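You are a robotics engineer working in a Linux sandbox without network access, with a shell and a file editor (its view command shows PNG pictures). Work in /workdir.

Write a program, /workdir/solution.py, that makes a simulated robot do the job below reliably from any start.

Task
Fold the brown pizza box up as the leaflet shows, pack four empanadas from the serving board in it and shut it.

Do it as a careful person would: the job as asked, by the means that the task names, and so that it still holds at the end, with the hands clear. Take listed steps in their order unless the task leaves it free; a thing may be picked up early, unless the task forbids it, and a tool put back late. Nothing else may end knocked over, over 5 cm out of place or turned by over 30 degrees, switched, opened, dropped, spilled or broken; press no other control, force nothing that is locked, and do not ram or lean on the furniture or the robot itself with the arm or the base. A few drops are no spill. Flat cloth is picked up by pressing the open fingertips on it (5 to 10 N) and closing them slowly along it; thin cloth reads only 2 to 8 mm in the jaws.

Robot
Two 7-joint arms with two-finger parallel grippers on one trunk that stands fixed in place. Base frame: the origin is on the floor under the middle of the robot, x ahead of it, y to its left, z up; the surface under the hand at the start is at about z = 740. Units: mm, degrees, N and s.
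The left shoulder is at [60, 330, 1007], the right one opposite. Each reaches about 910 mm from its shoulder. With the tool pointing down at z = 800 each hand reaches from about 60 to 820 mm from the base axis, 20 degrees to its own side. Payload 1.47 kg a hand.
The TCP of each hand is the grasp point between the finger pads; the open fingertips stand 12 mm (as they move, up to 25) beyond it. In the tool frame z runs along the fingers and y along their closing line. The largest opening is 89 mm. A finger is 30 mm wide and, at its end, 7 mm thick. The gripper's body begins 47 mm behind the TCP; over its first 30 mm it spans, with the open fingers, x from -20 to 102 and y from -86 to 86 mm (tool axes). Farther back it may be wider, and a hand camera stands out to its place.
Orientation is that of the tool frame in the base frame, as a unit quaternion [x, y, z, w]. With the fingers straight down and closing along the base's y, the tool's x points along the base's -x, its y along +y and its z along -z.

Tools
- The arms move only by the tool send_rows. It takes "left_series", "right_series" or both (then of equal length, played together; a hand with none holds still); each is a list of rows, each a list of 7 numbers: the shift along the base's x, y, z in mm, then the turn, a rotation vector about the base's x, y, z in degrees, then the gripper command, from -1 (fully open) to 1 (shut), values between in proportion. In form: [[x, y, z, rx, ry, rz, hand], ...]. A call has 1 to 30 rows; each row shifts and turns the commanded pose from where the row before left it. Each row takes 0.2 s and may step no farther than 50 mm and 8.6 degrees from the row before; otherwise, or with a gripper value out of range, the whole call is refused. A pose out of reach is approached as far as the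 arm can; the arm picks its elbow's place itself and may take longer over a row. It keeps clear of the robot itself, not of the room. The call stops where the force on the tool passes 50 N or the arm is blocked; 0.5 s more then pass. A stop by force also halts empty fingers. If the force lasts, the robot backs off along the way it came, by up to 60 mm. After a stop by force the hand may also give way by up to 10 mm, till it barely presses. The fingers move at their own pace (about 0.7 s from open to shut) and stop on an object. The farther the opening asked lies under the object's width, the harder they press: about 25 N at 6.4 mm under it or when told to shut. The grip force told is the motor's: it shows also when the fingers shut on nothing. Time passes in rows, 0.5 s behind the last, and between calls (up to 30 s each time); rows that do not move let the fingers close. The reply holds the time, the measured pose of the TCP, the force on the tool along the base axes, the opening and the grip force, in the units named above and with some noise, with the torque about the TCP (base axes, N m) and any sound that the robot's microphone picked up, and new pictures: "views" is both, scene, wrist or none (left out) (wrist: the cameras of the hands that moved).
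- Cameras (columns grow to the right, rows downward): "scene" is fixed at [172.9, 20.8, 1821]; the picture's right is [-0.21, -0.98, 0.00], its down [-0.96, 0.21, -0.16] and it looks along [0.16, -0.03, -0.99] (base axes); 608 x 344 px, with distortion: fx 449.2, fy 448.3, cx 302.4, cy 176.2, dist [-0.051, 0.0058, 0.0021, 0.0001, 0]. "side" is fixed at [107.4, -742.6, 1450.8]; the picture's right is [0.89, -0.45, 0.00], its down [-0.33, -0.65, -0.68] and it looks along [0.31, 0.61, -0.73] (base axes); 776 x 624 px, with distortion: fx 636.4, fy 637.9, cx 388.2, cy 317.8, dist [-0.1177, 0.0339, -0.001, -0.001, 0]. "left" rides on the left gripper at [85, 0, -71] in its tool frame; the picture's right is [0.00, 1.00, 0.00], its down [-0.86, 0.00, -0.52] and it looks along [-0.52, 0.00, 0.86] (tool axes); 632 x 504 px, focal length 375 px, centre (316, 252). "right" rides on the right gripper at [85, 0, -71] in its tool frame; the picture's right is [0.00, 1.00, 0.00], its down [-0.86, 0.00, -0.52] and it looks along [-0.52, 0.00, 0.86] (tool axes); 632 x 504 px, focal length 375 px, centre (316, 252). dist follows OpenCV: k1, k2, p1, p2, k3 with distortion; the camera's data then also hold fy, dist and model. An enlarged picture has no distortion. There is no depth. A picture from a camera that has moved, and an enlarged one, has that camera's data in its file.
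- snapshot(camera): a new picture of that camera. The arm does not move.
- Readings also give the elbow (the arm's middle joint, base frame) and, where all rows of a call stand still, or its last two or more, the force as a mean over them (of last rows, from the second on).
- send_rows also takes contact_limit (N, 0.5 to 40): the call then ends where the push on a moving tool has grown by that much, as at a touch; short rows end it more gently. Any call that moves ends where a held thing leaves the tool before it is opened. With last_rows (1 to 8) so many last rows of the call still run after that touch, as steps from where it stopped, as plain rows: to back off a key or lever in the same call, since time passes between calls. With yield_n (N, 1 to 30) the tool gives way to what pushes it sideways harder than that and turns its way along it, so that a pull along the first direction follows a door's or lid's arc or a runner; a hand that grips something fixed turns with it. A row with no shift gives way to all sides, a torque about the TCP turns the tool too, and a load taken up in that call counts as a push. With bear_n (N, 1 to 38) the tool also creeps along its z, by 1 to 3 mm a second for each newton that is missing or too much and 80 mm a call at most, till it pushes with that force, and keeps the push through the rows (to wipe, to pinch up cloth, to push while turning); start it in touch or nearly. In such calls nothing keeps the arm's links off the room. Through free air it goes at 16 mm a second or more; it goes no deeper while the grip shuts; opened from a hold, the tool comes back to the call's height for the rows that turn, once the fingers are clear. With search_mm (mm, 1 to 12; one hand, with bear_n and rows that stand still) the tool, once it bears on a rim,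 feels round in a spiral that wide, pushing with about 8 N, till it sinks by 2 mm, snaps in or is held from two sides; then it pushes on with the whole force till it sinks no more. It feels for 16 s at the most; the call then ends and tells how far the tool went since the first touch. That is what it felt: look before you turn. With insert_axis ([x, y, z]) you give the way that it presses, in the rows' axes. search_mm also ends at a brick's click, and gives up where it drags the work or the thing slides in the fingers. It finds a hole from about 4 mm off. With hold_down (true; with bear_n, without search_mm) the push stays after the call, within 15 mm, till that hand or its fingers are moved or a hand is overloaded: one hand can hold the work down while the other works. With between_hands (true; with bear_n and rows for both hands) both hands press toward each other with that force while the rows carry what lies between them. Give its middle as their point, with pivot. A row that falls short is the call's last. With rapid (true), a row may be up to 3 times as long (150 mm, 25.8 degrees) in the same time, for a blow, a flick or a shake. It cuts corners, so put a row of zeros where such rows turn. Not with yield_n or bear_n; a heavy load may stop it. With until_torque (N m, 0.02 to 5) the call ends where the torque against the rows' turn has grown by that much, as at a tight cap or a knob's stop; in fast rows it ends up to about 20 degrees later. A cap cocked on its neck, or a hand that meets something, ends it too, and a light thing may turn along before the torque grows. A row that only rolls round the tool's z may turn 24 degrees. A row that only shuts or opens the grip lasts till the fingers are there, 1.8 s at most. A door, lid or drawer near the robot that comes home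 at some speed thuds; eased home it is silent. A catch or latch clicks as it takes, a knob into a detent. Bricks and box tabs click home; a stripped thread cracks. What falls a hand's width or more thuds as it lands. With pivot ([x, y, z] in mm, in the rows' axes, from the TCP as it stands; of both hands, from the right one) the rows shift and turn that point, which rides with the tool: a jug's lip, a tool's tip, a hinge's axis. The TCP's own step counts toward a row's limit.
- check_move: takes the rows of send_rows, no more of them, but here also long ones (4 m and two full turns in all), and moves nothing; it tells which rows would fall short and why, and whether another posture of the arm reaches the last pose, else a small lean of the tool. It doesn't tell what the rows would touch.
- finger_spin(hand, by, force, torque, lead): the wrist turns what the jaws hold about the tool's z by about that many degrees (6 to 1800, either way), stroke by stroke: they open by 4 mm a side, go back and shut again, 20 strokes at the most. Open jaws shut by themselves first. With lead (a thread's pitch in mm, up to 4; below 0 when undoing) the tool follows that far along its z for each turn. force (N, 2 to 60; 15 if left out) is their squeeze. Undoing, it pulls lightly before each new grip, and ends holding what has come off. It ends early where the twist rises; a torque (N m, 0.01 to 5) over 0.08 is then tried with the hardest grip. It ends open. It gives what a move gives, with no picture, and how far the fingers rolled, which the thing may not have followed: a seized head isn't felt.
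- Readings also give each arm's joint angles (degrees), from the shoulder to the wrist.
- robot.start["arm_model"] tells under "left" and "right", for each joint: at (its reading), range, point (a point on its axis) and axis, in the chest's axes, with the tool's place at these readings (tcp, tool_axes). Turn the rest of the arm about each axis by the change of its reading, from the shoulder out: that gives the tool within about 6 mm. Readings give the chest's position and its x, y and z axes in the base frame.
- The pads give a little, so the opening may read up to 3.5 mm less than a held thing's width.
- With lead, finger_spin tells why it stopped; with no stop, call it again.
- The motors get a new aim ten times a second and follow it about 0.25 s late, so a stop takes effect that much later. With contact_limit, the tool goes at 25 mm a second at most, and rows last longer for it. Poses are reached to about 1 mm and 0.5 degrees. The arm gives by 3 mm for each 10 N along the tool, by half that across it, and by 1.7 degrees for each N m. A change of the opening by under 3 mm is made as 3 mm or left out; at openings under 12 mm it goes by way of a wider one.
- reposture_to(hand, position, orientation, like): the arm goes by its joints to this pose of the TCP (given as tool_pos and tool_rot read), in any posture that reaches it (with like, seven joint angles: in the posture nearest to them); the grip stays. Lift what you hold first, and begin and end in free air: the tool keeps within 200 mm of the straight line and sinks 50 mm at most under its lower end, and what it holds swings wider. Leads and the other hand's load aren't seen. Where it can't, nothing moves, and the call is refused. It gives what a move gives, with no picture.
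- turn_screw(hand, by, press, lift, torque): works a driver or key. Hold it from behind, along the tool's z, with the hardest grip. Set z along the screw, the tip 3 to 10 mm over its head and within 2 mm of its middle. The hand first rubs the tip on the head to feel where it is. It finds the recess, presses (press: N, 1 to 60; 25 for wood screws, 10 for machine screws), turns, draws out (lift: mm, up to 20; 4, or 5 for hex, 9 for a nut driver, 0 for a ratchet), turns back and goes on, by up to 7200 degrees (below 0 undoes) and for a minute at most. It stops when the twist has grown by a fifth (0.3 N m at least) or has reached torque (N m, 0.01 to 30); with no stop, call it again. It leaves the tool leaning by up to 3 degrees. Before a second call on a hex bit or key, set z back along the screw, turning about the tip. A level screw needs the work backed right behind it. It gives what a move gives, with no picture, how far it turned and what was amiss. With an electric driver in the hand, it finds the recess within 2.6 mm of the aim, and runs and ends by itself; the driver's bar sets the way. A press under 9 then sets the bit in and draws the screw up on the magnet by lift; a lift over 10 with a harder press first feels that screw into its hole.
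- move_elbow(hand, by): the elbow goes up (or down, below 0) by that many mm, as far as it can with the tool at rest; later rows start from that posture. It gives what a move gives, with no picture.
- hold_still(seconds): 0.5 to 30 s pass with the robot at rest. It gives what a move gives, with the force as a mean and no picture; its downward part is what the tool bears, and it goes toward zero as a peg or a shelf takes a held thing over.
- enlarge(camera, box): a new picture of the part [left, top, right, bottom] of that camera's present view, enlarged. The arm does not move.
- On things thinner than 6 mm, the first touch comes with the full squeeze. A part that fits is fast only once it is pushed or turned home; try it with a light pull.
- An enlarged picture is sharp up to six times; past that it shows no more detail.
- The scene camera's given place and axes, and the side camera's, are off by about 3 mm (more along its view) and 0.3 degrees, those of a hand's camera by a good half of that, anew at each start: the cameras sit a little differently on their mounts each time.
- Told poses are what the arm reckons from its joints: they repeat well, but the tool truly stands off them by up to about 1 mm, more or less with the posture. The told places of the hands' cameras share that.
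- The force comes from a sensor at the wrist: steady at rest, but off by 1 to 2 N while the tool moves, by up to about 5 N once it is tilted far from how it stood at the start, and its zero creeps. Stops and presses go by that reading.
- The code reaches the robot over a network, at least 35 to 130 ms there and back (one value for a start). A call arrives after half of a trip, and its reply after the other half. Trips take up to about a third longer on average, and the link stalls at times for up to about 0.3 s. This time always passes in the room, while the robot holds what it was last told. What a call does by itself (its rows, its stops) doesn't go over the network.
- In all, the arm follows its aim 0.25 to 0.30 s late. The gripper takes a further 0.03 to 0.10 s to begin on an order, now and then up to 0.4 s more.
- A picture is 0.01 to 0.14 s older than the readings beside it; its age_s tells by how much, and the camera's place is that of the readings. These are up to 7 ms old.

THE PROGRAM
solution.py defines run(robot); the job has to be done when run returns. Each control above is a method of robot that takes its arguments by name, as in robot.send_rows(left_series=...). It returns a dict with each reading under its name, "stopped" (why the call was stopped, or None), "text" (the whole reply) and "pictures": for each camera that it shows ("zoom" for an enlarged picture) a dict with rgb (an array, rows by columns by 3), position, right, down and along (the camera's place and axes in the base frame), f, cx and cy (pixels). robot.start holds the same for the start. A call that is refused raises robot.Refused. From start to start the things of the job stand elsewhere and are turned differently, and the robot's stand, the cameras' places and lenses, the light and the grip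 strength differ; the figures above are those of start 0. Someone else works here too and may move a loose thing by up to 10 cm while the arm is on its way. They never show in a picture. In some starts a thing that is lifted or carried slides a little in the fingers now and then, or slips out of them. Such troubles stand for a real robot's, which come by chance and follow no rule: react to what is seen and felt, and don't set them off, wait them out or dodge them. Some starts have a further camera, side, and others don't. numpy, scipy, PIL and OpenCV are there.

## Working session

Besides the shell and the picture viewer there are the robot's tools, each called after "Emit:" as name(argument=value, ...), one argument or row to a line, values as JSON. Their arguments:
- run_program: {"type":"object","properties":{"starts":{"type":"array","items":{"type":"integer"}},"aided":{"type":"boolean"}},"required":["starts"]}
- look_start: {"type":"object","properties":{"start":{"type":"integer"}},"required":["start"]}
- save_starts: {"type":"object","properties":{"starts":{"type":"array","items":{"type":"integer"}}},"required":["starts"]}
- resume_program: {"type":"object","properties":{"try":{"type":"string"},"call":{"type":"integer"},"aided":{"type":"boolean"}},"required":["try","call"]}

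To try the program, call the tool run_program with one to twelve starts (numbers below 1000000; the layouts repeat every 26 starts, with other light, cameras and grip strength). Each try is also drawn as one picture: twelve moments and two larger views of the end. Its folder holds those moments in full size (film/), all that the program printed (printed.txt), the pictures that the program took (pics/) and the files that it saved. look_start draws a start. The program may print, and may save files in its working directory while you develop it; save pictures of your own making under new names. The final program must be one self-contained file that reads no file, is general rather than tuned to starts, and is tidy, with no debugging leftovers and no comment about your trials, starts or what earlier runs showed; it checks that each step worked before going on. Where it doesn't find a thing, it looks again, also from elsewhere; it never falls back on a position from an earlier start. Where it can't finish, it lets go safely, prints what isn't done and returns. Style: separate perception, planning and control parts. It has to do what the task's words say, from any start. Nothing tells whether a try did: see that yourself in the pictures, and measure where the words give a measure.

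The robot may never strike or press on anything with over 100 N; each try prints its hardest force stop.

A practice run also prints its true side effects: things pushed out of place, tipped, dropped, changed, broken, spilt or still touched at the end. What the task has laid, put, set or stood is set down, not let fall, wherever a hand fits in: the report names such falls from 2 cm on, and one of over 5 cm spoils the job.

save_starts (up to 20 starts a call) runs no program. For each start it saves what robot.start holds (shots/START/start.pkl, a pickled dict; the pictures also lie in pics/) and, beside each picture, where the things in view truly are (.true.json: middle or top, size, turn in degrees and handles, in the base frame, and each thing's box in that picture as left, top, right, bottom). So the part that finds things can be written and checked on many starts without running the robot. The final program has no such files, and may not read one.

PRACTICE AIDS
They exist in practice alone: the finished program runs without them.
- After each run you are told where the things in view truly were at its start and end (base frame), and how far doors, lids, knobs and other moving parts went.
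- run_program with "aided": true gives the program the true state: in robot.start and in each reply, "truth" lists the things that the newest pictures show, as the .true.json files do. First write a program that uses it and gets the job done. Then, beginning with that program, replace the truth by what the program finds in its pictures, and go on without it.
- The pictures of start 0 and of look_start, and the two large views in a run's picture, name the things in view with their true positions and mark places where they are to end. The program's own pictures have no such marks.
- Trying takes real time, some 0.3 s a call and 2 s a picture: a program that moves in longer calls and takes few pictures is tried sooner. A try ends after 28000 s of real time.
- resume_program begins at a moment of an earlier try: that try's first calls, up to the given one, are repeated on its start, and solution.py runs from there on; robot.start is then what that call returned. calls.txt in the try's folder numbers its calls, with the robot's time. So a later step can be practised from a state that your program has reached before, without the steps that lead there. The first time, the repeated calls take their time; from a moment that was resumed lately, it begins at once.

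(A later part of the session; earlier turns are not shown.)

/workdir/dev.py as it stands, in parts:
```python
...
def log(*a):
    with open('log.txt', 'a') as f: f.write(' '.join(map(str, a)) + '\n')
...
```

Emit:
run_program(
  starts=[0,4,15,24],
  aided=true,
)

```text
start 0: the program ran to its end; ended at 863 s after 381 calls; force stops 0; side effects: none; picture: runs/037_start0/film.png
truly, at the start (base frame, mm): brown pizza box middle [403.0, -128.0, 741.0], turned 168.0 degrees; empanada middle [354.0, 238.0, 766.0], turned 140.0 degrees; brown pizza box inside top [402.0, -130.0, 743.0], turned 168.0 degrees; empanada middle [411.0, 289.0, 766.0], turned 133.0 degrees; empanada middle [306.0, 179.0, 766.0], turned 135.0 degrees; empanada middle [455.0, 351.0, 766.0], turned 142.0 degrees; brown pizza box left front ear middle [567.0, -53.0, 741.0], turned to -0.0 degrees (shut 90.0, open 0.0); leaflet middle [724.0, -73.0, 873.0], turned -79.0 degrees; brown pizza box left side middle [545.0, -159.0, 741.0], turned to 0.0 degrees (shut 90.0, open 0.0); brown pizza box front wall middle [425.0, -25.0, 741.0], turned to -0.0 degrees (shut 90.0, open 0.0); brown pizza box wall top middle [430.0, 2.0, 741.0], turned to -0.0 degrees (shut 90.0, open 0.0); serving board middle [383.0, 266.0, 746.0], turned 138.0 degrees; brown pizza box inner wall middle [436.0, 28.0, 741.0], turned to -0.0 degrees (shut 90.0, open 0.0); brown pizza box left back ear middle [523.0, -261.0, 741.0], turned to 0.0 degrees (shut 90.0, open 0.0); brown pizza box back wall middle [381.0, -232.0, 741.0], turned to -0.0 degrees (shut 90.0, open 0.0); brown pizza box right front ear middle [283.0, 7.0, 741.0], turned to -0.0 degrees (shut 90.0, open 0.0)
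truly, at the end (base frame, mm): brown pizza box middle [343.0, -166.0, 741.0], turned -169.0 degrees; empanada middle [354.0, 238.0, 766.0], turned 140.0 degrees; brown pizza box inside top [343.0, -167.0, 743.0], turned -169.0 degrees; empanada middle [411.0, 289.0, 766.0], turned 133.0 degrees; empanada middle [306.0, 179.0, 766.0], turned 135.0 degrees; empanada middle [455.0, 351.0, 766.0], turned 142.0 degrees; brown pizza box wall top middle [328.0, -89.0, 790.0], turned to 83.6 degrees (shut 90.0, open 0.0); brown pizza box inner wall middle [329.0, -92.0, 767.0], turned to 95.5 degrees (shut 90.0, open 0.0); brown pizza box front wall middle [327.0, -85.0, 766.0], turned to 89.4 degrees (shut 90.0, open 0.0); brown pizza box left front ear middle [419.0, -71.0, 766.0], turned to 89.6 degrees (shut 90.0, open 0.0); brown pizza box right front ear middle [237.0, -106.0, 766.0], turned to 89.9 degrees (shut 90.0, open 0.0); brown pizza box left side middle [463.0, -143.0, 766.0], turned to 88.8 degrees (shut 90.0, open 0.0); brown pizza box right side middle [223.0, -189.0, 766.0], turned to 88.8 degrees (shut 90.0, open 0.0); brown pizza box left back ear middle [452.0, -229.0, 766.0], turned to 80.8 degrees (shut 90.0, open 0.0); brown pizza box right back ear middle [265.0, -265.0, 766.0], turned to 80.6 degrees (shut 90.0, open 0.0); brown pizza box lid middle [377.0, -343.0, 814.0], turned to 21.1 degrees (shut 90.0, open 0.0)
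truly, parts that move: brown pizza box left front ear turns from 90 (shut) to 0 (open) degrees: -0 at the start, -78.4 to 155.5 on the way, 89.6 at the end; brown pizza box left side turns from 90 (shut) to 0 (open) degrees: 0 at the start, 0 to 161.1 on the way, 88.8 at the end; brown pizza box front wall turns from 90 (shut) to 0 (open) degrees: -0 at the start, -0 to 105.5 on the way, 89.4 at the end; brown pizza box wall top turns from 90 (shut) to 0 (open) degrees: -0 at the start, -0 to 98.6 on the way, 83.6 at the end; brown pizza box inner wall turns from 90 (shut) to 0 (open) degrees: -0 at the start, -1.2 to 108.6 on the way, 95.5 at the end; brown pizza box left back ear turns from 90 (shut) to 0 (open) degrees: 0 at the start, -78.4 to 83.1 on the way, 80.8 at the end; brown pizza box back wall turns from 90 (shut) to 0 (open) degrees: -0 at the start, -0 to 81.9 on the way, 23.4 at the end; brown pizza box right front ear turns from 90 (shut) to 0 (open) degrees: -0 at the start, -76.1 to 155.1 on the way, 89.9 at the end
Trouble with folding the lid's far wing: the pictures don't show it done
Trouble with folding the lid's far wing: the pictures don't show it done
Trouble with folding the lid's far wing: the pictures don't show it done
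Trouble with folding the lid's far wing: the pictures don't show it done
Not done: folding the lid's far wing; folding the lid's near wing; folding the lid's flap; packing four empanadas; shutting the box

start 4: the program ran to its end; ended at 752 s after 326 calls; force stops 0; side effects: none; picture: runs/037_start4/film.png
truly, at the start (base frame, mm): brown pizza box middle [492.0, -173.0, 741.0], turned 174.0 degrees; empanada middle [417.0, 116.0, 766.0], turned -81.0 degrees; brown pizza box inside top [491.0, -175.0, 743.0], turned 174.0 degrees; empanada middle [565.0, 151.0, 766.0], turned -79.0 degrees; empanada middle [345.0, 89.0, 766.0], turned -72.0 degrees; empanada middle [492.0, 127.0, 766.0], turned -74.0 degrees; brown pizza box back wall middle [480.0, -278.0, 741.0], turned to -0.0 degrees (shut 90.0, open 0.0); serving board middle [453.0, 120.0, 746.0], turned -76.0 degrees; brown pizza box left back ear middle [625.0, -293.0, 741.0], turned to 0.0 degrees (shut 90.0, open 0.0); brown pizza box left side middle [636.0, -188.0, 741.0], turned to 0.0 degrees (shut 90.0, open 0.0); brown pizza box lid middle [470.0, -378.0, 741.0], turned to 0.0 degrees (shut 90.0, open 0.0); brown pizza box left lid wing middle [604.0, -396.0, 741.0], turned to 0.0 degrees (shut 90.0, open 0.0); brown pizza box front wall middle [503.0, -68.0, 741.0], turned to -0.0 degrees (shut 90.0, open 0.0); brown pizza box inner wall middle [509.0, -14.0, 741.0], turned to -0.0 degrees (shut 90.0, open 0.0); brown pizza box right back ear middle [336.0, -262.0, 741.0], turned to 0.0 degrees (shut 90.0, open 0.0); leaflet middle [795.0, -342.0, 873.0], turned -92.0 degrees
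truly, at the end (base frame, mm): brown pizza box middle [462.0, -200.0, 742.0], turned -166.0 degrees; empanada middle [417.0, 116.0, 766.0], turned -81.0 degrees; brown pizza box inside top [463.0, -202.0, 743.0], turned -166.0 degrees; empanada middle [565.0, 151.0, 766.0], turned -79.0 degrees; empanada middle [345.0, 89.0, 766.0], turned -72.0 degrees; empanada middle [492.0, 127.0, 766.0], turned -74.0 degrees; brown pizza box right back ear middle [388.0, -303.0, 767.0], turned to 80.5 degrees (shut 90.0, open 0.0); brown pizza box left back ear middle [576.0, -258.0, 768.0], turned to 79.3 degrees (shut 90.0, open 0.0); brown pizza box back wall middle [487.0, -303.0, 741.0], turned to -0.0 degrees (shut 90.0, open 0.0); brown pizza box inner wall middle [437.0, -97.0, 803.0], turned to 22.2 degrees (shut 90.0, open 0.0); brown pizza box right side middle [343.0, -229.0, 766.0], turned to 86.6 degrees (shut 90.0, open 0.0); brown pizza box left side middle [582.0, -171.0, 766.0], turned to 85.3 degrees (shut 90.0, open 0.0); brown pizza box lid middle [511.0, -401.0, 741.0], turned to 0.0 degrees (shut 90.0, open 0.0); brown pizza box wall top middle [435.0, -87.0, 778.0], turned to 48.9 degrees (shut 90.0, open 0.0); brown pizza box right front ear middle [352.0, -144.0, 767.0], turned to 84.9 degrees (shut 90.0, open 0.0); brown pizza box left front ear middle [535.0, -100.0, 768.0], turned to 86.3 degrees (shut 90.0, open 0.0)
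truly, parts that move: brown pizza box back wall turns from 90 (shut) to 0 (open) degrees: -0 at the start, -0 to 1.6 on the way, -0 at the end; brown pizza box left back ear turns from 90 (shut) to 0 (open) degrees: 0 at the start, -76.9 to 79.6 on the way, 79.3 at the end; brown pizza box left side turns from 90 (shut) to 0 (open) degrees: 0 at the start, 0 to 160.7 on the way, 85.3 at the end; brown pizza box lid turns from 90 (shut) to 0 (open) degrees: 0 at the start, -0.4 to 0 on the way, 0 at the end; brown pizza box left lid wing turns from 90 (shut) to 0 (open) degrees: 0 at the start, 0 to 0.1 on the way, 0.1 at the end; brown pizza box front wall turns from 90 (shut) to 0 (open) degrees: -0 at the start, -0 to 103.4 on the way, 43.3 at the end; brown pizza box inner wall turns from 90 (shut) to 0 (open) degrees: -0 at the start, -1.2 to 45.9 on the way, 22.2 at the end; brown pizza box right back ear turns from 90 (shut) to 0 (open) degrees: 0 at the start, -78.9 to 80.7 on the way, 80.5 at the end
Trouble with folding the far side up: the box isn't as expected
Trouble with folding and locking the front wall: the tabs don't click into their slots
Trouble with folding and locking the front wall: the box isn't as expected
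Trouble with folding and locking the front wall: the box isn't as expected
Trouble with folding and locking the front wall: the box isn't as expected
Not done: folding and locking the front wall; raising the back wall; folding the lid's far wing; folding the lid's near wing; folding the lid's flap; packing four empanadas; shutting the box

start 15: the program ran to its end; ended at 720 s after 294 calls; force stops 1, the hardest at 52 N; side effects: none; picture: runs/037_start15/film.png
truly, at the start (base frame, mm): brown pizza box middle [424.0, -174.0, 741.0], turned -175.0 degrees; empanada middle [411.0, 253.0, 766.0], turned -144.0 degrees; brown pizza box inside top [424.0, -176.0, 743.0], turned -175.0 degrees; empanada middle [355.0, 305.0, 766.0], turned -135.0 degrees; empanada middle [455.0, 190.0, 766.0], turned -137.0 degrees; empanada middle [508.0, 136.0, 766.0], turned -142.0 degrees; brown pizza box left side middle [569.0, -161.0, 741.0], turned to 0.0 degrees (shut 90.0, open 0.0); brown pizza box back wall middle [434.0, -279.0, 741.0], turned to -0.0 degrees (shut 90.0, open 0.0); brown pizza box left back ear middle [578.0, -266.0, 741.0], turned to 0.0 degrees (shut 90.0, open 0.0); brown pizza box front wall middle [415.0, -68.0, 741.0], turned to -0.0 degrees (shut 90.0, open 0.0); brown pizza box left front ear middle [560.0, -54.0, 741.0], turned to -0.0 degrees (shut 90.0, open 0.0); brown pizza box wall top middle [412.0, -41.0, 741.0], turned to -0.0 degrees (shut 90.0, open 0.0); serving board middle [431.0, 223.0, 746.0], turned -139.0 degrees; brown pizza box inner wall middle [410.0, -15.0, 741.0], turned to -0.0 degrees (shut 90.0, open 0.0); brown pizza box lid middle [442.0, -379.0, 741.0], turned to 0.0 degrees (shut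 90.0, open 0.0); brown pizza box right side middle [279.0, -187.0, 741.0], turned to 0.0 degrees (shut 90.0, open 0.0)
truly, at the end (base frame, mm): brown pizza box middle [451.0, -133.0, 742.0], turned -175.0 degrees; empanada middle [411.0, 253.0, 766.0], turned -144.0 degrees; brown pizza box inside top [451.0, -135.0, 743.0], turned -175.0 degrees; empanada middle [355.0, 305.0, 766.0], turned -135.0 degrees; empanada middle [455.0, 190.0, 766.0], turned -137.0 degrees; empanada middle [508.0, 136.0, 766.0], turned -142.0 degrees; brown pizza box left back ear middle [554.0, -209.0, 768.0], turned to 78.8 degrees (shut 90.0, open 0.0); leaflet middle [773.0, -250.0, 873.0], turned -90.0 degrees; brown pizza box lid middle [468.0, -339.0, 741.0], turned to -0.0 degrees (shut 90.0, open 0.0); brown pizza box inner wall middle [441.0, -12.0, 783.0], turned to 40.7 degrees (shut 90.0, open 0.0)
truly, parts that move: brown pizza box left side turns from 90 (shut) to 0 (open) degrees: 0 at the start, 0 to 160.7 on the way, 85.2 at the end; brown pizza box back wall turns from 90 (shut) to 0 (open) degrees: -0 at the start, -0.1 to 5.6 on the way, -0 at the end; brown pizza box left back ear turns from 90 (shut) to 0 (open) degrees: 0 at the start, -76.7 to 79.2 on the way, 78.8 at the end; brown pizza box front wall turns from 90 (shut) to 0 (open) degrees: -0 at the start, -0 to 103.6 on the way, 15.9 at the end; brown pizza box left front ear turns from 90 (shut) to 0 (open) degrees: -0 at the start, -76.8 to 153.4 on the way, 91.4 at the end; brown pizza box wall top turns from 90 (shut) to 0 (open) degrees: -0 at the start, -1.4 to 101.5 on the way, 53.5 at the end; brown pizza box inner wall turns from 90 (shut) to 0 (open) degrees: -0 at the start, -1 to 83.8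 on the way, 40.7 at the end; brown pizza box lid turns from 90 (shut) to 0 (open) degrees: 0 at the start, 0 to 0.1 on the way, -0 at the end
Trouble with folding and locking the front wall: a move was cut short: stopped in row 6 (left hand): the force on the tool passed its limit at 52 N (the readings are from after the stop); the commanded pose is now the measured one
Trouble with folding and locking the front wall: the tabs don't click into their slots
Trouble with folding and locking the front wall: the box can't be made out
Trouble with folding and locking the front wall: the box can't be made out
Not done: folding and locking the front wall; raising the back wall; folding the lid's far wing; folding the lid's near wing; folding the lid's flap; packing four empanadas; shutting the box

start 24: the program ran to its end; ended at 110 s after 63 calls; force stops 0; side effects: none; picture: runs/037_start24/film.png
truly, at the start (base frame, mm): brown pizza box middle [564.0, -193.0, 741.0], turned 156.0 degrees; empanada middle [513.0, 140.0, 766.0], turned -64.0 degrees; brown pizza box inside top [564.0, -195.0, 743.0], turned 156.0 degrees; empanada middle [580.0, 177.0, 766.0], turned -73.0 degrees; empanada middle [653.0, 199.0, 766.0], turned -66.0 degrees; empanada middle [722.0, 232.0, 766.0], turned -71.0 degrees; brown pizza box right back ear middle [389.0, -230.0, 741.0], turned to 0.0 degrees (shut 90.0, open 0.0); brown pizza box back wall middle [521.0, -290.0, 741.0], turned to -0.0 degrees (shut 90.0, open 0.0); brown pizza box right side middle [431.0, -134.0, 741.0], turned to 0.0 degrees (shut 90.0, open 0.0); serving board middle [615.0, 186.0, 746.0], turned -68.0 degrees; brown pizza box right lid wing middle [355.0, -330.0, 741.0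], turned to 0.0 degrees (shut 90.0, open 0.0); brown pizza box lid middle [480.0, -382.0, 741.0], turned to -0.0 degrees (shut 90.0, open 0.0); brown pizza box right front ear middle [475.0, -36.0, 741.0], turned to -0.0 degrees (shut 90.0, open 0.0); brown pizza box front wall middle [607.0, -97.0, 741.0], turned to -0.0 degrees (shut 90.0, open 0.0); brown pizza box wall top middle [618.0, -72.0, 741.0], turned to -0.0 degrees (shut 90.0, open 0.0); brown pizza box left back ear middle [654.0, -349.0, 741.0], turned to 0.0 degrees (shut 90.0, open 0.0)
truly, at the end (base frame, mm): brown pizza box middle [564.0, -193.0, 741.0], turned 156.0 degrees; empanada middle [513.0, 140.0, 766.0], turned -64.0 degrees; brown pizza box inside top [564.0, -195.0, 743.0], turned 156.0 degrees; empanada middle [580.0, 177.0, 766.0], turned -73.0 degrees; empanada middle [653.0, 199.0, 766.0], turned -66.0 degrees; empanada middle [722.0, 232.0, 766.0], turned -71.0 degrees; brown pizza box inner wall middle [629.0, -47.0, 741.0], turned to -0.0 degrees (shut 90.0, open 0.0); brown pizza box wall top middle [618.0, -72.0, 741.0], turned to -0.0 degrees (shut 90.0, open 0.0); brown pizza box front wall middle [607.0, -97.0, 741.0], turned to -0.0 degrees (shut 90.0, open 0.0); brown pizza box right front ear middle [475.0, -36.0, 741.0], turned to -0.0 degrees (shut 90.0, open 0.0); brown pizza box left front ear middle [741.0, -154.0, 741.0], turned to -0.0 degrees (shut 90.0, open 0.0); serving board middle [615.0, 186.0, 746.0], turned -68.0 degrees; brown pizza box right side middle [431.0, -134.0, 741.0], turned to 0.0 degrees (shut 90.0, open 0.0); brown pizza box left side middle [697.0, -253.0, 741.0], turned to 0.0 degrees (shut 90.0, open 0.0); brown pizza box lid middle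 [480.0, -382.0, 741.0], turned to -0.0 degrees (shut 90.0, open 0.0); leaflet middle [926.0, -155.0, 873.0], turned -91.0 degrees
truly, parts that move: brown pizza box right back ear turns from 90 (shut) to 0 (open) degrees: 0 at the start, 0 to 0 on the way, 0 at the end; brown pizza box back wall turns from 90 (shut) to 0 (open) degrees: -0 at the start, -0 to -0 on the way, -0 at the end; brown pizza box right side turns from 90 (shut) to 0 (open) degrees: 0 at the start, 0 to 0 on the way, 0 at the end; brown pizza box right lid wing turns from 90 (shut) to 0 (open) degrees: 0 at the start, 0 to 0 on the way, 0 at the end; brown pizza box lid turns from 90 (shut) to 0 (open) degrees: -0 at the start, -0 to -0 on the way, -0 at the end; brown pizza box right front ear turns from 90 (shut) to 0 (open) degrees: -0 at the start, -0 to -0 on the way, -0 at the end; brown pizza box front wall turns from 90 (shut) to 0 (open) degrees: -0 at the start, -0 to -0 on the way, -0 at the end; brown pizza box wall top turns from 90 (shut) to 0 (open) degrees: -0 at the start, -0 to -0 on the way, -0 at the end
Trouble with folding the far side up: the box isn't as expected
Trouble with folding the far side up: the box isn't as expected
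Trouble with folding the far side up: the box isn't as expected
Trouble with folding the far side up: the box isn't as expected
Trouble drawing the left hand back: a move was cut short: out of reach
Not done: folding the far side up; folding the near side up; folding the back ears in; folding the front ears in; folding and locking the front wall; raising the back wall; folding the lid's far wing; folding the lid's near wing; folding the lid's flap; packing four empanadas; shutting the box
```

```bash
cd /workdir; cat > lg.sh <<'EOF'
#!/bin/bash
# lg.sh RUN FROM TO : log lines between calls, without travels
awk -v a=$2 -v b=$3 '{n=($1 ~ /^[0-9]+$/)?$1:n} n>=a && n<=b' runs/$1/log.txt | grep -vE "travel<|approach<.*F\[-?[01] -?[01] -?[01]\]" | sed -E -e 's/ t[0-9]+ send/ /' -e 's/ TRUE/ T/' -e "${4:-s/x/x/}" | cut -c1-${W:-200}
EOF
chmod +x lg.sh; grep -E "STEP|SLIDE|survey box|PRINT" runs/037_start0/log.txt | sed -e 's/||.*//' -e 's/) .* TRUE/) T/' | cut -c1-100 | head -40; for s in 0 4 15; do grep -n "STEP folding and lock" runs/037_start$s/log.txt; done
```

```text
STEP folding the far side up call 0 wall 0
  4 survey box(403.0 -129.3 168.0) T(403.0 -128.0 168.0) 
  SLIDE to 370.0 -100.0 176.0
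  23 survey box(379.2 -105.1 174.0) T(379.0 -104.0 174.0) 
  65 survey box(381.0 -104.2 173.5) T(380.0 -105.0 173.0) 
STEP folding the near side up call 65 wall 248
  94 survey box(383.6 -106.9 174.4) T(382.0 -108.0 174.0) 
STEP folding the back ears in call 94 wall 404
  SLIDE to 410.0 -70.0 192.0
  113 survey box(402.6 -77.8 186.4) T(401.0 -79.0 186.0) 
  131 survey box(402.5 -78.5 186.4) T(402.0 -79.0 186.0) 
STEP folding the front ears in call 131 wall 597
  136 survey box(402.5 -77.8 186.4) T(401.0 -79.0 186.0) 
  SLIDE to 360.0 -120.0 200.0
  155 survey box(375.0 -111.9 195.7) T(374.0 -113.0 196.0) 
  173 survey box(376.1 -110.4 195.7) T(375.0 -112.0 196.0) 
STEP folding and locking the front wall call 173 wall 794
  220 survey box(377.2 -111.5 196.1) T(376.0 -112.0 196.0) 
STEP raising the back wall call 220 wall 1390
  226 survey box(377.2 -111.5 196.1) T(376.0 -112.0 196.0) 
  250 survey box(377.7 -111.6 196.1) T(376.0 -112.0 196.0) 
STEP folding the lid's far wing call 250 wall 1476
  264 survey box(372.6 -116.6 191.4) T(371.0 -118.0 191.0) 
PRINT Trouble with folding the lid's far wing: the pictures don't show it done
  271 survey box(372.7 -116.3 191.4) T(371.0 -117.0 191.0) 
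  SLIDE to 370.0 -150.0 196.0
  283 survey box(369.8 -150.8 196.0) T(368.0 -151.0 196.0) 
  302 survey box(363.4 -154.9 191.5) T(362.0 -156.0 191.0) 
PRINT Trouble with folding the lid's far wing: the pictures don't show it done
  309 survey box(363.3 -154.0 191.5) T(362.0 -155.0 191.0) 
  SLIDE to 360.0 -160.0 196.0
  321 survey box(360.3 -159.7 195.9) T(359.0 -160.0 196.0) 
  340 survey box(353.8 -163.5 191.4) T(352.0 -164.0 191.0) 
PRINT Trouble with folding the lid's far wing: the pictures don't show it done
  347 survey box(353.7 -162.5 191.4) T(352.0 -163.0 191.0) 
  SLIDE to 350.0 -160.0 196.0
  359 survey box(350.1 -160.4 195.8) T(349.0 -161.0 196.0) 
  378 survey box(344.4 -165.7 190.9) T(343.0 -167.0 191.0) 
PRINT Trouble with folding the lid's far wing: the pictures don't show it done
PRINT Not done: folding the lid's far wing; folding the lid's near wing; folding the lid's flap; pac
176:STEP folding and locking the front wall call 173 wall 794
231:STEP folding and locking the front wall call 228 wall 1002
176:STEP folding and locking the front wall call 173 wall 862
```

```bash
cd /workdir && ./lg.sh 037_start0 155 264 's/\|r \[-?[0-9] 6[0-9] [0-9]\] F\[[^]]*\] o89.[0-9]( g[0-9.]*)?//;s/\|l \[-?[0-9] -[0-9]+ [0-9]\] F\[[^]]*\] o89.[0-9]( g[0-9.]*)?//'
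```

```text
  155 survey box(375.0 -111.9 195.7) ns=83 fs=83 nfe=-36 ffe=-38 nbe=82 fbe=83 T(374.0 -113.0 196.0) || nbe=79
  157 look box(375.3 -110.8 195.7) ns=83 fs=82 nfe=-36 ffe=-37 nbe=82 fbe=83 T(374.0 -113.0 196.0) || ns=82 fs=82 ffe=-36 nbe=79 fbe=81
160 *9 hold<fold_ears  
161 *7 hold<fold_ears  
  164 look box(375.2 -110.2 195.9) ns=81 fs=84 nfe=-37 ffe=-37 nbe=82 fbe=83 T(374.0 -113.0 196.0) || ns=82 fs=82 nfe=-35 nbe=79 fbe=81
165 *30 fold_ears |l [95 -116 8] F[1 0 0] o0.0  nfe=74 
166 *4 fold_ears |l [94 -116 150] F[0 0 0] o0.0  
  168 look box(374.8 -110.6 195.8) ns=85 fs=81 nfe=75 ffe=-38 nbe=82 fbe=83 T(375.0 -112.0 196.0) || ns=82 fs=82 nfe=74 ffe=-36 nbe=79 fbe=81
169 *30 fold_ears |l [-95 -117 8] F[1 0 -0] o0.0  ffe=75 
170 *4 fold_ears |l [-95 -116 150] F[1 0 -0] o0.0  nfe=74 
  173 survey box(376.1 -110.4 195.7) ns=82 fs=83 nfe=73 ffe=85 nbe=81 fbe=83 T(375.0 -112.0 196.0) || ns=82 fs=82 nfe=74 ffe=75 nbe=79 fbe=81
STEP folding and locking the front wall call 173 wall 794
  176 look box(376.0 -111.6 195.8) ns=82 fs=83 nfe=73 ffe=85 nbe=81 fbe=83 T(375.0 -112.0 196.0) || ns=82 fs=82 nfe=74 nbe=79 fbe=81
177 *4 lift_edge<fold_front |l [1 -203 5] F[0 0 0] o0.0  
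178 *13 lift_edge<fold_front |l [1 -198 1] F[-1 -13 7] o0.0  
179 *2 lift_edge<fold_front |l [1 -198 1] F[-1 -12 2] o0.0  ffe=75 
180 *1 lift_edge<fold_front |l [1 -197 1] F[-2 -13 1] o0.0  
181 *1 lift_edge<fold_front |l [1 -197 1] F[-0 -14 4] o0.0  
182 *13 lift_edge<fold_front |l [0 -150 83] F[1 0 0] o0.0  nfe=74 ffe=74 
183 *4 lift_edge<fold_front |l [0 -204 131] F[-0 1 0] o0.0  fs=82 
  185 look box(376.2 -112.5 196.0) ns=82 fs=83 nfe=73 ffe=86 nbe=81 fbe=83 T(375.0 -113.0 196.0) || ns=82 fs=82 nfe=74 nbe=79 fbe=81
186 *4 lift_edge<fold_front |l [-0 -203 5] F[0 0 0] o0.0  ffe=74 
187 *13 lift_edge<fold_front |l [-0 -198 1] F[-1 -12 6] o0.0  
188 *2 lift_edge<fold_front |l [-0 -198 1] F[-1 -13 3] o0.0  
189 *1 lift_edge<fold_front |l [-0 -198 1] F[-2 -15 3] o0.0  
190 *13 lift_edge<fold_front |l [1 -153 83] F[0 -5 2] o0.0  ns=80 nfe=76 ffe=76 front=42 top=16 inner=12 
191 *23 fold_front |l [0 -202 131] F[0 0 -0] o0.0 |r [2 66 5] F[2 4 29] o90.3 g3.4 ns=76 fs=78 nfe=74 front=31 top=5 
192 *12 fold_front |l [16 -187 149] F[1 0 -1] o0.0 |r [2 66 5] F[2 4 29] o90.3 g3.3 
  193 look box(377.6 -113.6 195.9) ns=75 fs=83 nfe=73 ffe=86 nbe=81 fbe=83 front=32 T(376.0 -113.0 196.0) || ns=76 fs=78 nfe=74 nbe=79 fbe=81 front=31 top=5
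194 *15 fold_front |l [15 -90 91] F[0 -2 0] o0.0 |r [3 65 6] F[2 3 29] o90.3 g3.1 ns=75 nfe=88 ffe=88 front=86 top=10 inner=5 bw=2 
195 *21 fold_front |l [16 -65 60] F[0 1 5] o51.4 |r [3 65 5] F[2 3 29] o90.3 g3.8 ns=68 nfe=132 ffe=132 front=101 top=50 inner=10 
196 *12 fold_front |l [14 -68 29] F[1 -1 20] o30.7 |r [3 65 5] F[2 3 28] o90.3 g3.5 ns=69 nfe=144 ffe=144 front=104 top=51 inner=8 
197 *15 lock_front<fold_front |l [14 -67 21] F[2 -1 22] o38.1 g14.6 |r [3 65 5] F[2 4 29] o90.3 g3.1 ns=66 nfe=150 ffe=150 front=106 top=58 inner=9 
198 *3 lock_front<fold_front |l [15 -72 18] F[1 -0 18] o35.9 g9.7 |r [3 65 5] F[2 4 29] o90.3 g3.2 nfe=151 ffe=151 front=97 top=72 
199 *3 lock_front<fold_front |l [15 -76 16] F[-1 1 13] o33.3 g12.8 |r [3 65 5] F[2 4 29] o90.3 g3.4 nfe=155 ffe=156 front=89 top=84 
200 *3 lock_front<fold_front |l [14 -80 15] F[-0 1 11] o33.3 g12.4 |r [3 65 5] F[2 4 29] o90.3 g3.2 nfe=154 ffe=154 front=84 top=90 
201 *13 lock_front<fold_front |l [16 -79 60] F[1 -1 -0] o33.3 g11.6 |r [2 65 5] F[2 3 29] o90.3 g3.3 nfe=96 ffe=95 front=82 top=51 bw=5 
202 *16 lock_front<fold_front |l [16 -79 70] F[0 -1 0] o33.7 g11.0 |r [2 64 5] F[2 3 29] o90.3 g3.4 ns=67 nfe=92 ffe=92 front=74 top=49 
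203 *6 fold_front |l [15 -62 39] F[3 2 22] o47.4 g13.1 |r [2 64 5] F[3 4 31] o90.3 g3.6 ns=92 nfe=125 ffe=118 front=89 top=91 inner=3 
204 *15 lock_front<fold_front |l [15 -71 19] F[0 1 8] o70.7 g2.3 |r [2 64 5] F[2 3 31] o90.3 g3.7 ns=90 nfe=97 ffe=90 front=84 top=94 inner=5 
205 *3 lock_front<fold_front |l [15 -75 19] F[1 1 8] o70.7 g2.4 |r [2 64 5] F[2 3 31] o90.3 g4.2 nfe=91 ffe=89 front=78 top=97 
206 *3 lock_front<fold_front |l [15 -79 18] F[-0 1 9] o71.0 g3.3 |r [2 64 5] F[2 3 31] o90.3 g3.5 nfe=89 front=74 top=98 
207 *3 lock_front<fold_front |l [15 -83 19] F[0 1 8] o70.7 g2.4 |r [2 64 5] F[2 3 31] o90.7 g3.9 nfe=88 ffe=88 front=68 top=99 
208 *13 lock_front<fold_front |l [16 -78 56] F[-0 -0 2] o21.1 |r [1 64 5] F[2 3 30] o90.7 g4.5 ns=83 nfe=89 ffe=89 front=77 top=77 inner=3 STOP stopped in row 9 (left hand): the held thing left the to
209 *4 lock_front<fold_front |l [15 -78 60] F[1 0 2] o0.0 |r [1 64 5] F[2 3 31] o90.7 g4.4 front=78 top=76 
210 *16 lock_front<fold_front |l [16 -78 69] F[1 -1 -0] o0.0 |r [1 64 5] F[2 3 31] o90.7 g4.0 nfe=90 front=76 top=63 inner=2 
211 *6 fold_front |l [15 -68 25] F[0 1 6] o35.9 |r [1 64 5] F[2 3 32] o90.7 g3.4 ns=92 nfe=93 ffe=93 front=91 top=99 inner=36 
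212 *15 lock_front<fold_front |l [14 -73 7] F[-1 -3 4] o24.4 |r [1 64 5] F[2 2 31] o90.7 g3.8 ns=90 nfe=90 ffe=90 front=89 top=93 inner=68 
213 *3 lock_front<fold_front |l [14 -76 7] F[-2 2 3] o18.5 |r [1 64 5] F[2 2 31] o90.7 g3.7 ns=88 top=77 inner=92 
214 *3 lock_front<fold_front |l [14 -81 6] F[-1 1 3] o9.2 |r [1 64 5] F[2 2 31] o90.7 g3.6 front=90 top=72 inner=109 
215 *13 lock_front<fold_front |l [16 -78 59] F[1 -0 0] o0.0 |r [1 64 5] F[2 2 31] o90.7 g3.5 ns=89 top=80 inner=99 
216 *16 lock_front<fold_front |l [16 -79 69] F[1 0 -0] o0.0 |r [1 64 5] F[2 2 31] o90.7 g3.5 front=89 top=83 inner=96 heard: click, click 
217 *2 fold_front |l [15 -78 150] F[1 0 -0] o0.0 |r [1 64 5] F[2 2 30] o90.7 g4.0 fs=89 
  220 survey box(377.2 -111.5 196.1) ns=89 fs=89 nfe=88 ffe=88 nbe=81 fbe=83 front=90 top=90 inner=90 T(376.0 -112.0 196.0) || ns=89 fs=89 nfe=90 nbe=79 fbe=81 front=89 top=83 inner=96
STEP raising the back wall call 220 wall 1390
221 *7 release<unhold<place |r [3 67 65] F[0 -1 0] o88.4 STOP stopped in row 5 (right hand): the held thing left the tool; the commanded pose is now the measured one
222 *2 release<unhold<place |r [2 67 136] F[0 -1 0] o88.4 
  226 survey box(377.2 -111.5 196.1) ns=89 fs=89 nfe=88 ffe=88 nbe=81 fbe=83 front=90 top=90 inner=90 T(376.0 -112.0 196.0) || nbe=79 top=83
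  228 look box(376.5 -111.9 196.2) ns=89 fs=89 nfe=88 ffe=88 nbe=81 fbe=83 front=90 top=90 inner=90 T(376.0 -112.0 196.0) || ns=89 fs=89 nfe=90 ffe=90 nbe=79 fbe=81 front=89 top=83 inner=96
231 *9 hold<raise_back_wall  
232 *7 hold<raise_back_wall  
  235 look box(377.0 -109.4 196.1) ns=89 fs=89 nfe=88 ffe=88 nbe=81 fbe=83 front=90 top=90 inner=90 T(376.0 -112.0 196.0) || ns=89 fs=89 nfe=90 ffe=90 nbe=79 fbe=81 front=89 top=83 inner=96
236 *4 lift_edge<raise_back_wall  |r [-0 345 5] F[0 -0 -0] o0.0 
237 *13 lift_edge<raise_back_wall  |r [0 340 1] F[1 8 2] o0.0 
238 *1 lift_edge<raise_back_wall  |r [0 340 1] F[2 9 2] o0.0 
239 *9 lift_edge<raise_back_wall  |r [0 302 116] F[2 9 6] o0.0 flap=3 lid=36 
240 *12 raise_back_wall  |r [0 345 171] F[0 -0 0] o0.0 nbe=79 fbe=81 
  242 look box(377.3 -110.2 196.1) ns=89 fs=89 nfe=88 ffe=88 nbe=81 fbe=83 front=90 top=90 inner=90 lid=7 T(376.0 -112.0 196.0) || ns=89 fs=89 nfe=90 ffe=90 nbe=79 fbe=81 front=89 top=83 inner=96
243 *17 raise_back_wall  |r [-0 337 27] F[0 -1 0] o30.0 
244 *14 raise_back_wall  |r [-1 286 68] F[1 -3 0] o3.0 flap=8 bw=3 lid=19 
245 *23 raise_back_wall  |r [-0 50 217] F[-1 3 -7] o3.3 flap=-15 front=90 bw=82 lid=21 
246 *10 raise_back_wall  |r [-0 157 203] F[2 -2 -3] o3.0 bw=56 lid=18 
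247 *13 raise_back_wall  |r [-1 215 279] F[0 -0 0] o40.3 nbe=83 bw=31 
  250 survey box(377.7 -111.6 196.1) ns=89 fs=89 nfe=88 ffe=88 nbe=81 fbe=83 front=90 top=90 inner=90 bw=29 lid=24 T(376.0 -112.0 196.0) || ns=89 fs=89 nfe=90 ffe=90 nbe=83 fbe=83 front=90 top=83 inne
STEP folding the lid's far wing call 250 wall 1476
253 *4 fold_wing  |r [-137 247 184] F[0 -1 0] o40.0 fbe=83 
  254 look box(376.4 -110.1 196.1) ns=89 fs=89 nfe=88 ffe=88 nbe=81 fbe=83 front=90 top=90 inner=90 bw=30 lid=22 T(376.0 -112.0 196.0) || ns=89 fs=89 nfe=90 ffe=90 nbe=83 fbe=83 front=90 top=83 inner=
255 *9 fold_wing  |r [-146 198 121] F[-1 -1 0] o3.0 
256 *29 fold_wing  |r [-132 226 199] F[0 -1 0] o25.2 fbe=83 bw=32 
257 *9 fold_wing  |r [-165 225 169] F[0 -0 0] o31.1 fw=49 
  258 look box(375.8 -110.2 196.0) ns=89 fs=89 nfe=88 ffe=88 nbe=81 fbe=83 fw=51 front=90 top=90 inner=90 bw=31 lid=21 T(376.0 -113.0 196.0) || ns=89 fs=89 nfe=90 ffe=90 nbe=83 fw=49 front=90 top=83 i
259 *4 fold_wing  |r [-165 185 119] F[0 -1 0] o31.1 
260 *14 fold_wing |l [3 -17 5] F[6 -1 29] o90.7 g4.0 |r [-109 190 118] F[-5 1 1] o0.0 fbe=81 fw=98 bw=24 
261 *21 fold_wing |l [3 -17 5] F[5 -1 30] o90.7 g3.7 |r [-67 275 238] F[0 -0 0] o31.8 nbe=81 
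  264 survey box(372.6 -116.6 191.4) ns=89 fs=89 nfe=88 ffe=88 nbe=81 fbe=83 fw=52 front=90 top=90 inner=90 bw=22 lid=24 T(371.0 -118.0 191.0) || ns=89 fs=89 nfe=90 ffe=90 nbe=81 fbe=81 front=90 top=8
PRINT Trouble with folding the lid's far wing: the pictures don't show it done
```

```bash
cd /workdir && cat e16.py | cut -c1-260; cut -c1-230 runs/020_start15/log.txt | head -40; grep -n "def roll_front\|def front" -A16 steps.py | cut -c1-240 | head -50
```

```text
def run(robot):
    g=Rig(robot); g.snap('side','scene'); g.box(); u=15
    R=down(180)
    def T(ni,w,no=None):
        """inner pad plane at ni, outer pad plane at no (n: in front of the front crease)"""
        no=ni if no is None else no
        return g.T(u,-(81.5+(ni+no)/2),w,R,no-ni)
    def step(tag,way,zoom=False,**k):
        g.go(left=way,**k); g.say(tag+' '+ang(g,*FRONT),['left'])
        if zoom: g.zoom('side',g.P(0,-80,30),170); g.snap('scene')
    c,s=lambda a:math.cos(math.radians(a)),lambda a:math.sin(math.radians(a))
    g.go(left=[T(105,110),T(105,48)])
    step('up',[T(100*c(a)+8.5,100*s(a)-9) for a in range(35,91,5)])
    for a0,a1 in ((5,20),(28,45),(52,68),(75,90)):
        step('roll %d'%a1,[T(7-4-42*s(a)+1.5*c(a),49+42*c(a)+5*s(a)) for a in np.linspace(a0,a1,4)],a1 in(45,90))
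    step('open',[(*T(-38,55,12),5)])
    step('down',[T(-36,44,12),T(-34,35,5)],True,step=4)
    step('in',[T(-26,22,3)],step=4)
    step('in',[T(-16,16,2)],True,step=4)
    t=T(-8.5,16,1.5); step('shut',[(t[0],t[1],0,6)],True)
[up fw=87.5 wt=5.7 iw=4.8 ls=83.1 rs=83.1 lfe=89.2 rfe=89.2] t=166.5 wall=569 | l p[ 15.  -90.4 115.6] e[-0.  -0.4  0.2] F[ 0.7 -1.7  0.7] o0.0
[roll 20 fw=90.7 wt=13.0 iw=10.9 ls=83.8 rs=83.8 lfe=92.1 rfe=92.1] t=168.0 wall=574 | l p[ 14.5 -73.5 114.8] e[-0.5 -2.   0.3] F[ 1.8 -3.9  1.1] o0.0
[roll 45 fw=91.6 wt=29.1 iw=13.0 ls=83.9 rs=83.9 lfe=103.9 rfe=103.9] t=169.5 wall=579 | l p[ 14.  -58.3 107.7] e[-1.  -2.5  1.1] F[ 0.9 -4.8  1.8] o0.0
[roll 68 fw=91.8 wt=48.3 iw=12.2 ls=83.8 rs=83.8 lfe=106.9 rfe=106.9] t=171.4 wall=589 | l p[ 13.3 -47.6  95.9] e[-1.7 -1.5  2.2] F[ 0.3 -4.2  3.1] o0.0
[roll 90 fw=91.8 wt=66.3 iw=12.7 ls=83.8 rs=83.8 lfe=106.0 rfe=106.6] t=172.9 wall=592 | l p[ 13.3 -42.6  82.9] e[-1.7 -0.1  4.5] F[ 0.1 -2.4  6.5] o0.0
[open fw=90.8 wt=66.9 iw=10.2 ls=83.9 rs=83.9 lfe=102.8 rfe=102.8] t=174.8 wall=600 | l p[ 13.6 -66.5  81.9] e[-1.4  2.   4.2] F[-0.3  0.3  4.4] o51.2
[down fw=89.0 wt=96.6 iw=11.9 ls=90.1 rs=90.2 lfe=91.0 rfe=91.6] t=176.6 wall=607 | l p[ 13.3 -65.3  64.1] e[-1.7  1.7  5. ] F[0.2 0.6 4.9] o38.8
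[in fw=89.5 wt=98.0 iw=34.0 ls=90.1 rs=90.2 lfe=90.3 rfe=90.8] t=178.4 wall=614 | l p[ 13.  -68.5  53.9] e[-2.   1.5  7.1] F[ 0.6 -2.4 11. ] o30.0
[in fw=89.7 wt=97.9 iw=57.5 ls=90.1 rs=90.2 lfe=89.7 rfe=90.3] t=179.4 wall=619 | l p[ 13.  -73.2  49.2] e[-2.   1.3  8.1] F[ 2.  -3.6 12.5] o20.4
[shut fw=89.3 wt=97.2 iw=60.8 ls=90.1 rs=90.2 lfe=89.6 rfe=89.6] t=181.8 wall=630 | l p[ 12.8 -74.   48.7] e[-2.2  4.   7.7] F[-1.3  2.1  9.9] o19.2
```

```bash
cd /workdir && F='s/\|r \[-?[0-9] 6[0-9] [0-9]\] F\[[^]]*\] o[0-9.]*( g[0-9.]*)?//'; for s in 4:228:262 15:173:205; do IFS=: read a b c <<< $s; echo == $a; ./lg.sh 037_start$a $b $c "$F" | grep -v "look box\|survey box" | cut -c1-150; done; grep -E " (250|254|258|264) (look|survey)" runs/037_start0/log.txt | sed 's/ns=.*inner=90//; s/ns=.*inner=96//'
```

```text
== 4
STEP folding and locking the front wall call 228 wall 1002
232 *4 lift_edge<fold_front |l [-0 -203 4] F[0 0 -0] o0.0  
233 *13 lift_edge<fold_front |l [-1 -197 1] F[0 -10 7] o0.0  
234 *2 lift_edge<fold_front |l [-1 -197 1] F[0 -11 3] o0.0  ffe=71 
235 *1 lift_edge<fold_front |l [-1 -197 1] F[-0 -12 2] o0.0  
236 *1 lift_edge<fold_front |l [-1 -196 1] F[-0 -14 2] o0.0  
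237 *13 lift_edge<fold_front |l [0 -148 84] F[0 1 -0] o0.0  nfe=75 front=5 top=-2 
238 *4 lift_edge<fold_front |l [1 -204 129] F[0 0 -0] o0.0  fs=80 
241 *4 lift_edge<fold_front |l [-0 -204 4] F[1 0 0] o0.0  
242 *13 lift_edge<fold_front |l [-0 -196 1] F[1 -9 5] o0.0  nfe=75 
243 *2 lift_edge<fold_front |l [-0 -196 1] F[2 -12 4] o0.0  
244 *1 lift_edge<fold_front |l [-0 -196 1] F[1 -13 3] o0.0  
245 *1 lift_edge<fold_front |l [-0 -196 1] F[1 -14 1] o0.0  
246 *12 lift_edge<fold_front |l [-1 -151 77] F[-0 -3 1] o0.0  ns=81 nfe=78 ffe=74 front=46 top=12 inner=10 
247 *22 fold_front |l [-0 -202 131] F[0 0 0] o0.0  ns=79 fs=76 nfe=75 front=32 
248 *12 fold_front |l [14 -186 150] F[0 1 0] o0.0  
250 *15 fold_front |l [14 -90 91] F[0 -2 1] o0.0  ns=77 nfe=89 ffe=89 front=87 top=6 inner=5 bw=2 
251 *21 fold_front |l [14 -66 60] F[1 1 5] o51.2 g1.4  ns=70 nfe=123 ffe=124 front=99 top=47 inner=9 
252 *12 fold_front |l [12 -67 33] F[2 1 20] o30.0  ns=71 nfe=139 ffe=135 front=101 top=48 inner=7 
253 *15 lock_front<fold_front |l [12 -66 25] F[2 -1 23] o34.4 g13.6  ns=68 nfe=145 ffe=145 front=103 top=54 inner=10 
254 *3 lock_front<fold_front |l [12 -69 25] F[2 -0 22] o32.8 g14.9  ns=70 nfe=140 ffe=140 front=98 top=61 
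255 *3 lock_front<fold_front |l [12 -71 24] F[1 3 20] o33.2 g14.0  ns=71 nfe=138 ffe=139 front=95 top=65 
256 *3 lock_front<fold_front |l [12 -75 24] F[1 5 19] o34.0  ns=74 nfe=134 ffe=134 front=90 top=71 
257 *13 lock_front<fold_front |l [11 -73 28] F[0 0 2] o33.2 g13.7  nfe=124 ffe=124 front=93 top=63 inner=8 STOP stopped in row 1 (left hand): the held
258 *13 lock_front<fold_front |l [15 -78 60] F[1 -1 1] o34.8  ns=86 nfe=88 ffe=88 front=79 top=43 
259 *16 lock_front<fold_front |l [15 -77 70] F[-0 -1 0] o36.0 g13.0  front=78 top=45 
260 *6 fold_front |l [16 -58 40] F[0 9 19] o41.6 g8.7  ns=91 nfe=98 ffe=99 front=80 top=93 inner=14 
261 *15 lock_front<fold_front |l [16 -61 20] F[-2 16 12] o30.0  nfe=90 ffe=90 front=88 top=97 inner=45 
262 *3 lock_front<fold_front |l [16 -62 20] F[-2 18 12] o30.0  inner=46 
== 15
STEP folding and locking the front wall call 173 wall 862
177 *4 lift_edge<fold_front |l [0 -204 4] F[0 -0 0] o0.0  
178 *13 lift_edge<fold_front |l [1 -197 1] F[1 -8 5] o0.0  
179 *2 lift_edge<fold_front |l [1 -196 1] F[1 -12 2] o0.0  
180 *1 lift_edge<fold_front |l [0 -196 1] F[2 -14 4] o0.0  
181 *13 lift_edge<fold_front |l [0 -148 82] F[0 -0 -0] o0.0  ffe=74 front=5 
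182 *4 lift_edge<fold_front |l [1 -204 130] F[0 -0 -0] o0.0  fs=80 
185 *4 lift_edge<fold_front |l [-0 -204 4] F[0 -0 0] o0.0  
186 *13 lift_edge<fold_front |l [0 -197 1] F[3 -10 7] o0.0  
187 *2 lift_edge<fold_front |l [0 -196 1] F[1 -12 2] o0.0  
188 *1 lift_edge<fold_front |l [-0 -196 1] F[0 -13 2] o0.0  
189 *1 lift_edge<fold_front |l [-0 -196 1] F[0 -15 2] o0.0  
190 *12 lift_edge<fold_front |l [-0 -152 77] F[-1 -4 2] o0.0  ns=81 nfe=78 ffe=76 front=44 top=12 inner=11 
191 *23 fold_front |l [-1 -202 130] F[0 -0 -0] o0.0  ns=79 fs=77 nfe=75 front=32 
192 *12 fold_front |l [14 -186 150] F[0 0 0] o0.0  
194 *15 fold_front |l [15 -90 91] F[0 -2 1] o0.0  ns=78 nfe=89 ffe=89 front=87 top=6 inner=5 bw=2 
195 *21 fold_front |l [14 -65 59] F[0 1 5] o51.6  ns=70 nfe=124 ffe=124 front=99 top=47 inner=9 
196 *12 fold_front |l [12 -67 31] F[1 -3 3] o30.4 g14.8  nfe=141 ffe=138 front=102 top=49 inner=7 STOP stopped in row 12 (left hand): the held thing l
197 *4 fold_front |l [12 -67 30] F[-0 2 20] o30.4  ns=69 nfe=145 ffe=142 front=104 top=50 inner=6 
198 *15 lock_front<fold_front |l [12 -68 19] F[1 -1 18] o37.2 g9.8  ns=66 nfe=150 ffe=150 front=101 top=66 inner=9 
199 *3 lock_front<fold_front |l [12 -74 16] F[1 -4 17] o33.6 g11.3  ns=67 nfe=153 ffe=153 front=91 top=80 
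200 *3 lock_front<fold_front |l [12 -74 16] F[-0 2 14] o33.6 g10.8  front=90 top=82 
201 *3 lock_front<fold_front |l [12 -80 15] F[-1 1 12] o33.6 g9.5  nfe=154 front=83 top=91 inner=8 
202 *13 lock_front<fold_front |l [15 -78 59] F[-0 -1 -0] o33.2 g10.1  ns=68 nfe=92 ffe=93 front=80 top=52 bw=5 STOP stopped in row 9 (left hand): the 
203 *4 lock_front<fold_front |l [15 -78 60] F[-0 -1 -0] o33.2 g9.5  bw=6 
204 *16 lock_front<fold_front |l [15 -78 70] F[-0 -0 0] o33.2 g8.8  ns=69 ffe=91 front=72 top=50 
205 *6 fold_front |l [15 -60 37] F[2 5 20] o45.2 g11.8  ns=91 nfe=112 ffe=124 front=82 top=95 inner=6 
  250 survey box(377.7 -111.6 196.1)  bw=29 lid=24 TRUE(376.0 -112.0 196.0) ||  bw=31
  254 look box(376.4 -110.1 196.1)  bw=30 lid=22 TRUE(376.0 -112.0 196.0) ||  bw=31
  258 look box(375.8 -110.2 196.0)  bw=31 lid=21 TRUE(376.0 -113.0 196.0) ||  bw=32
  264 survey box(372.6 -116.6 191.4)  bw=22 lid=24 TRUE(371.0 -118.0 191.0) ||  bw=24
```

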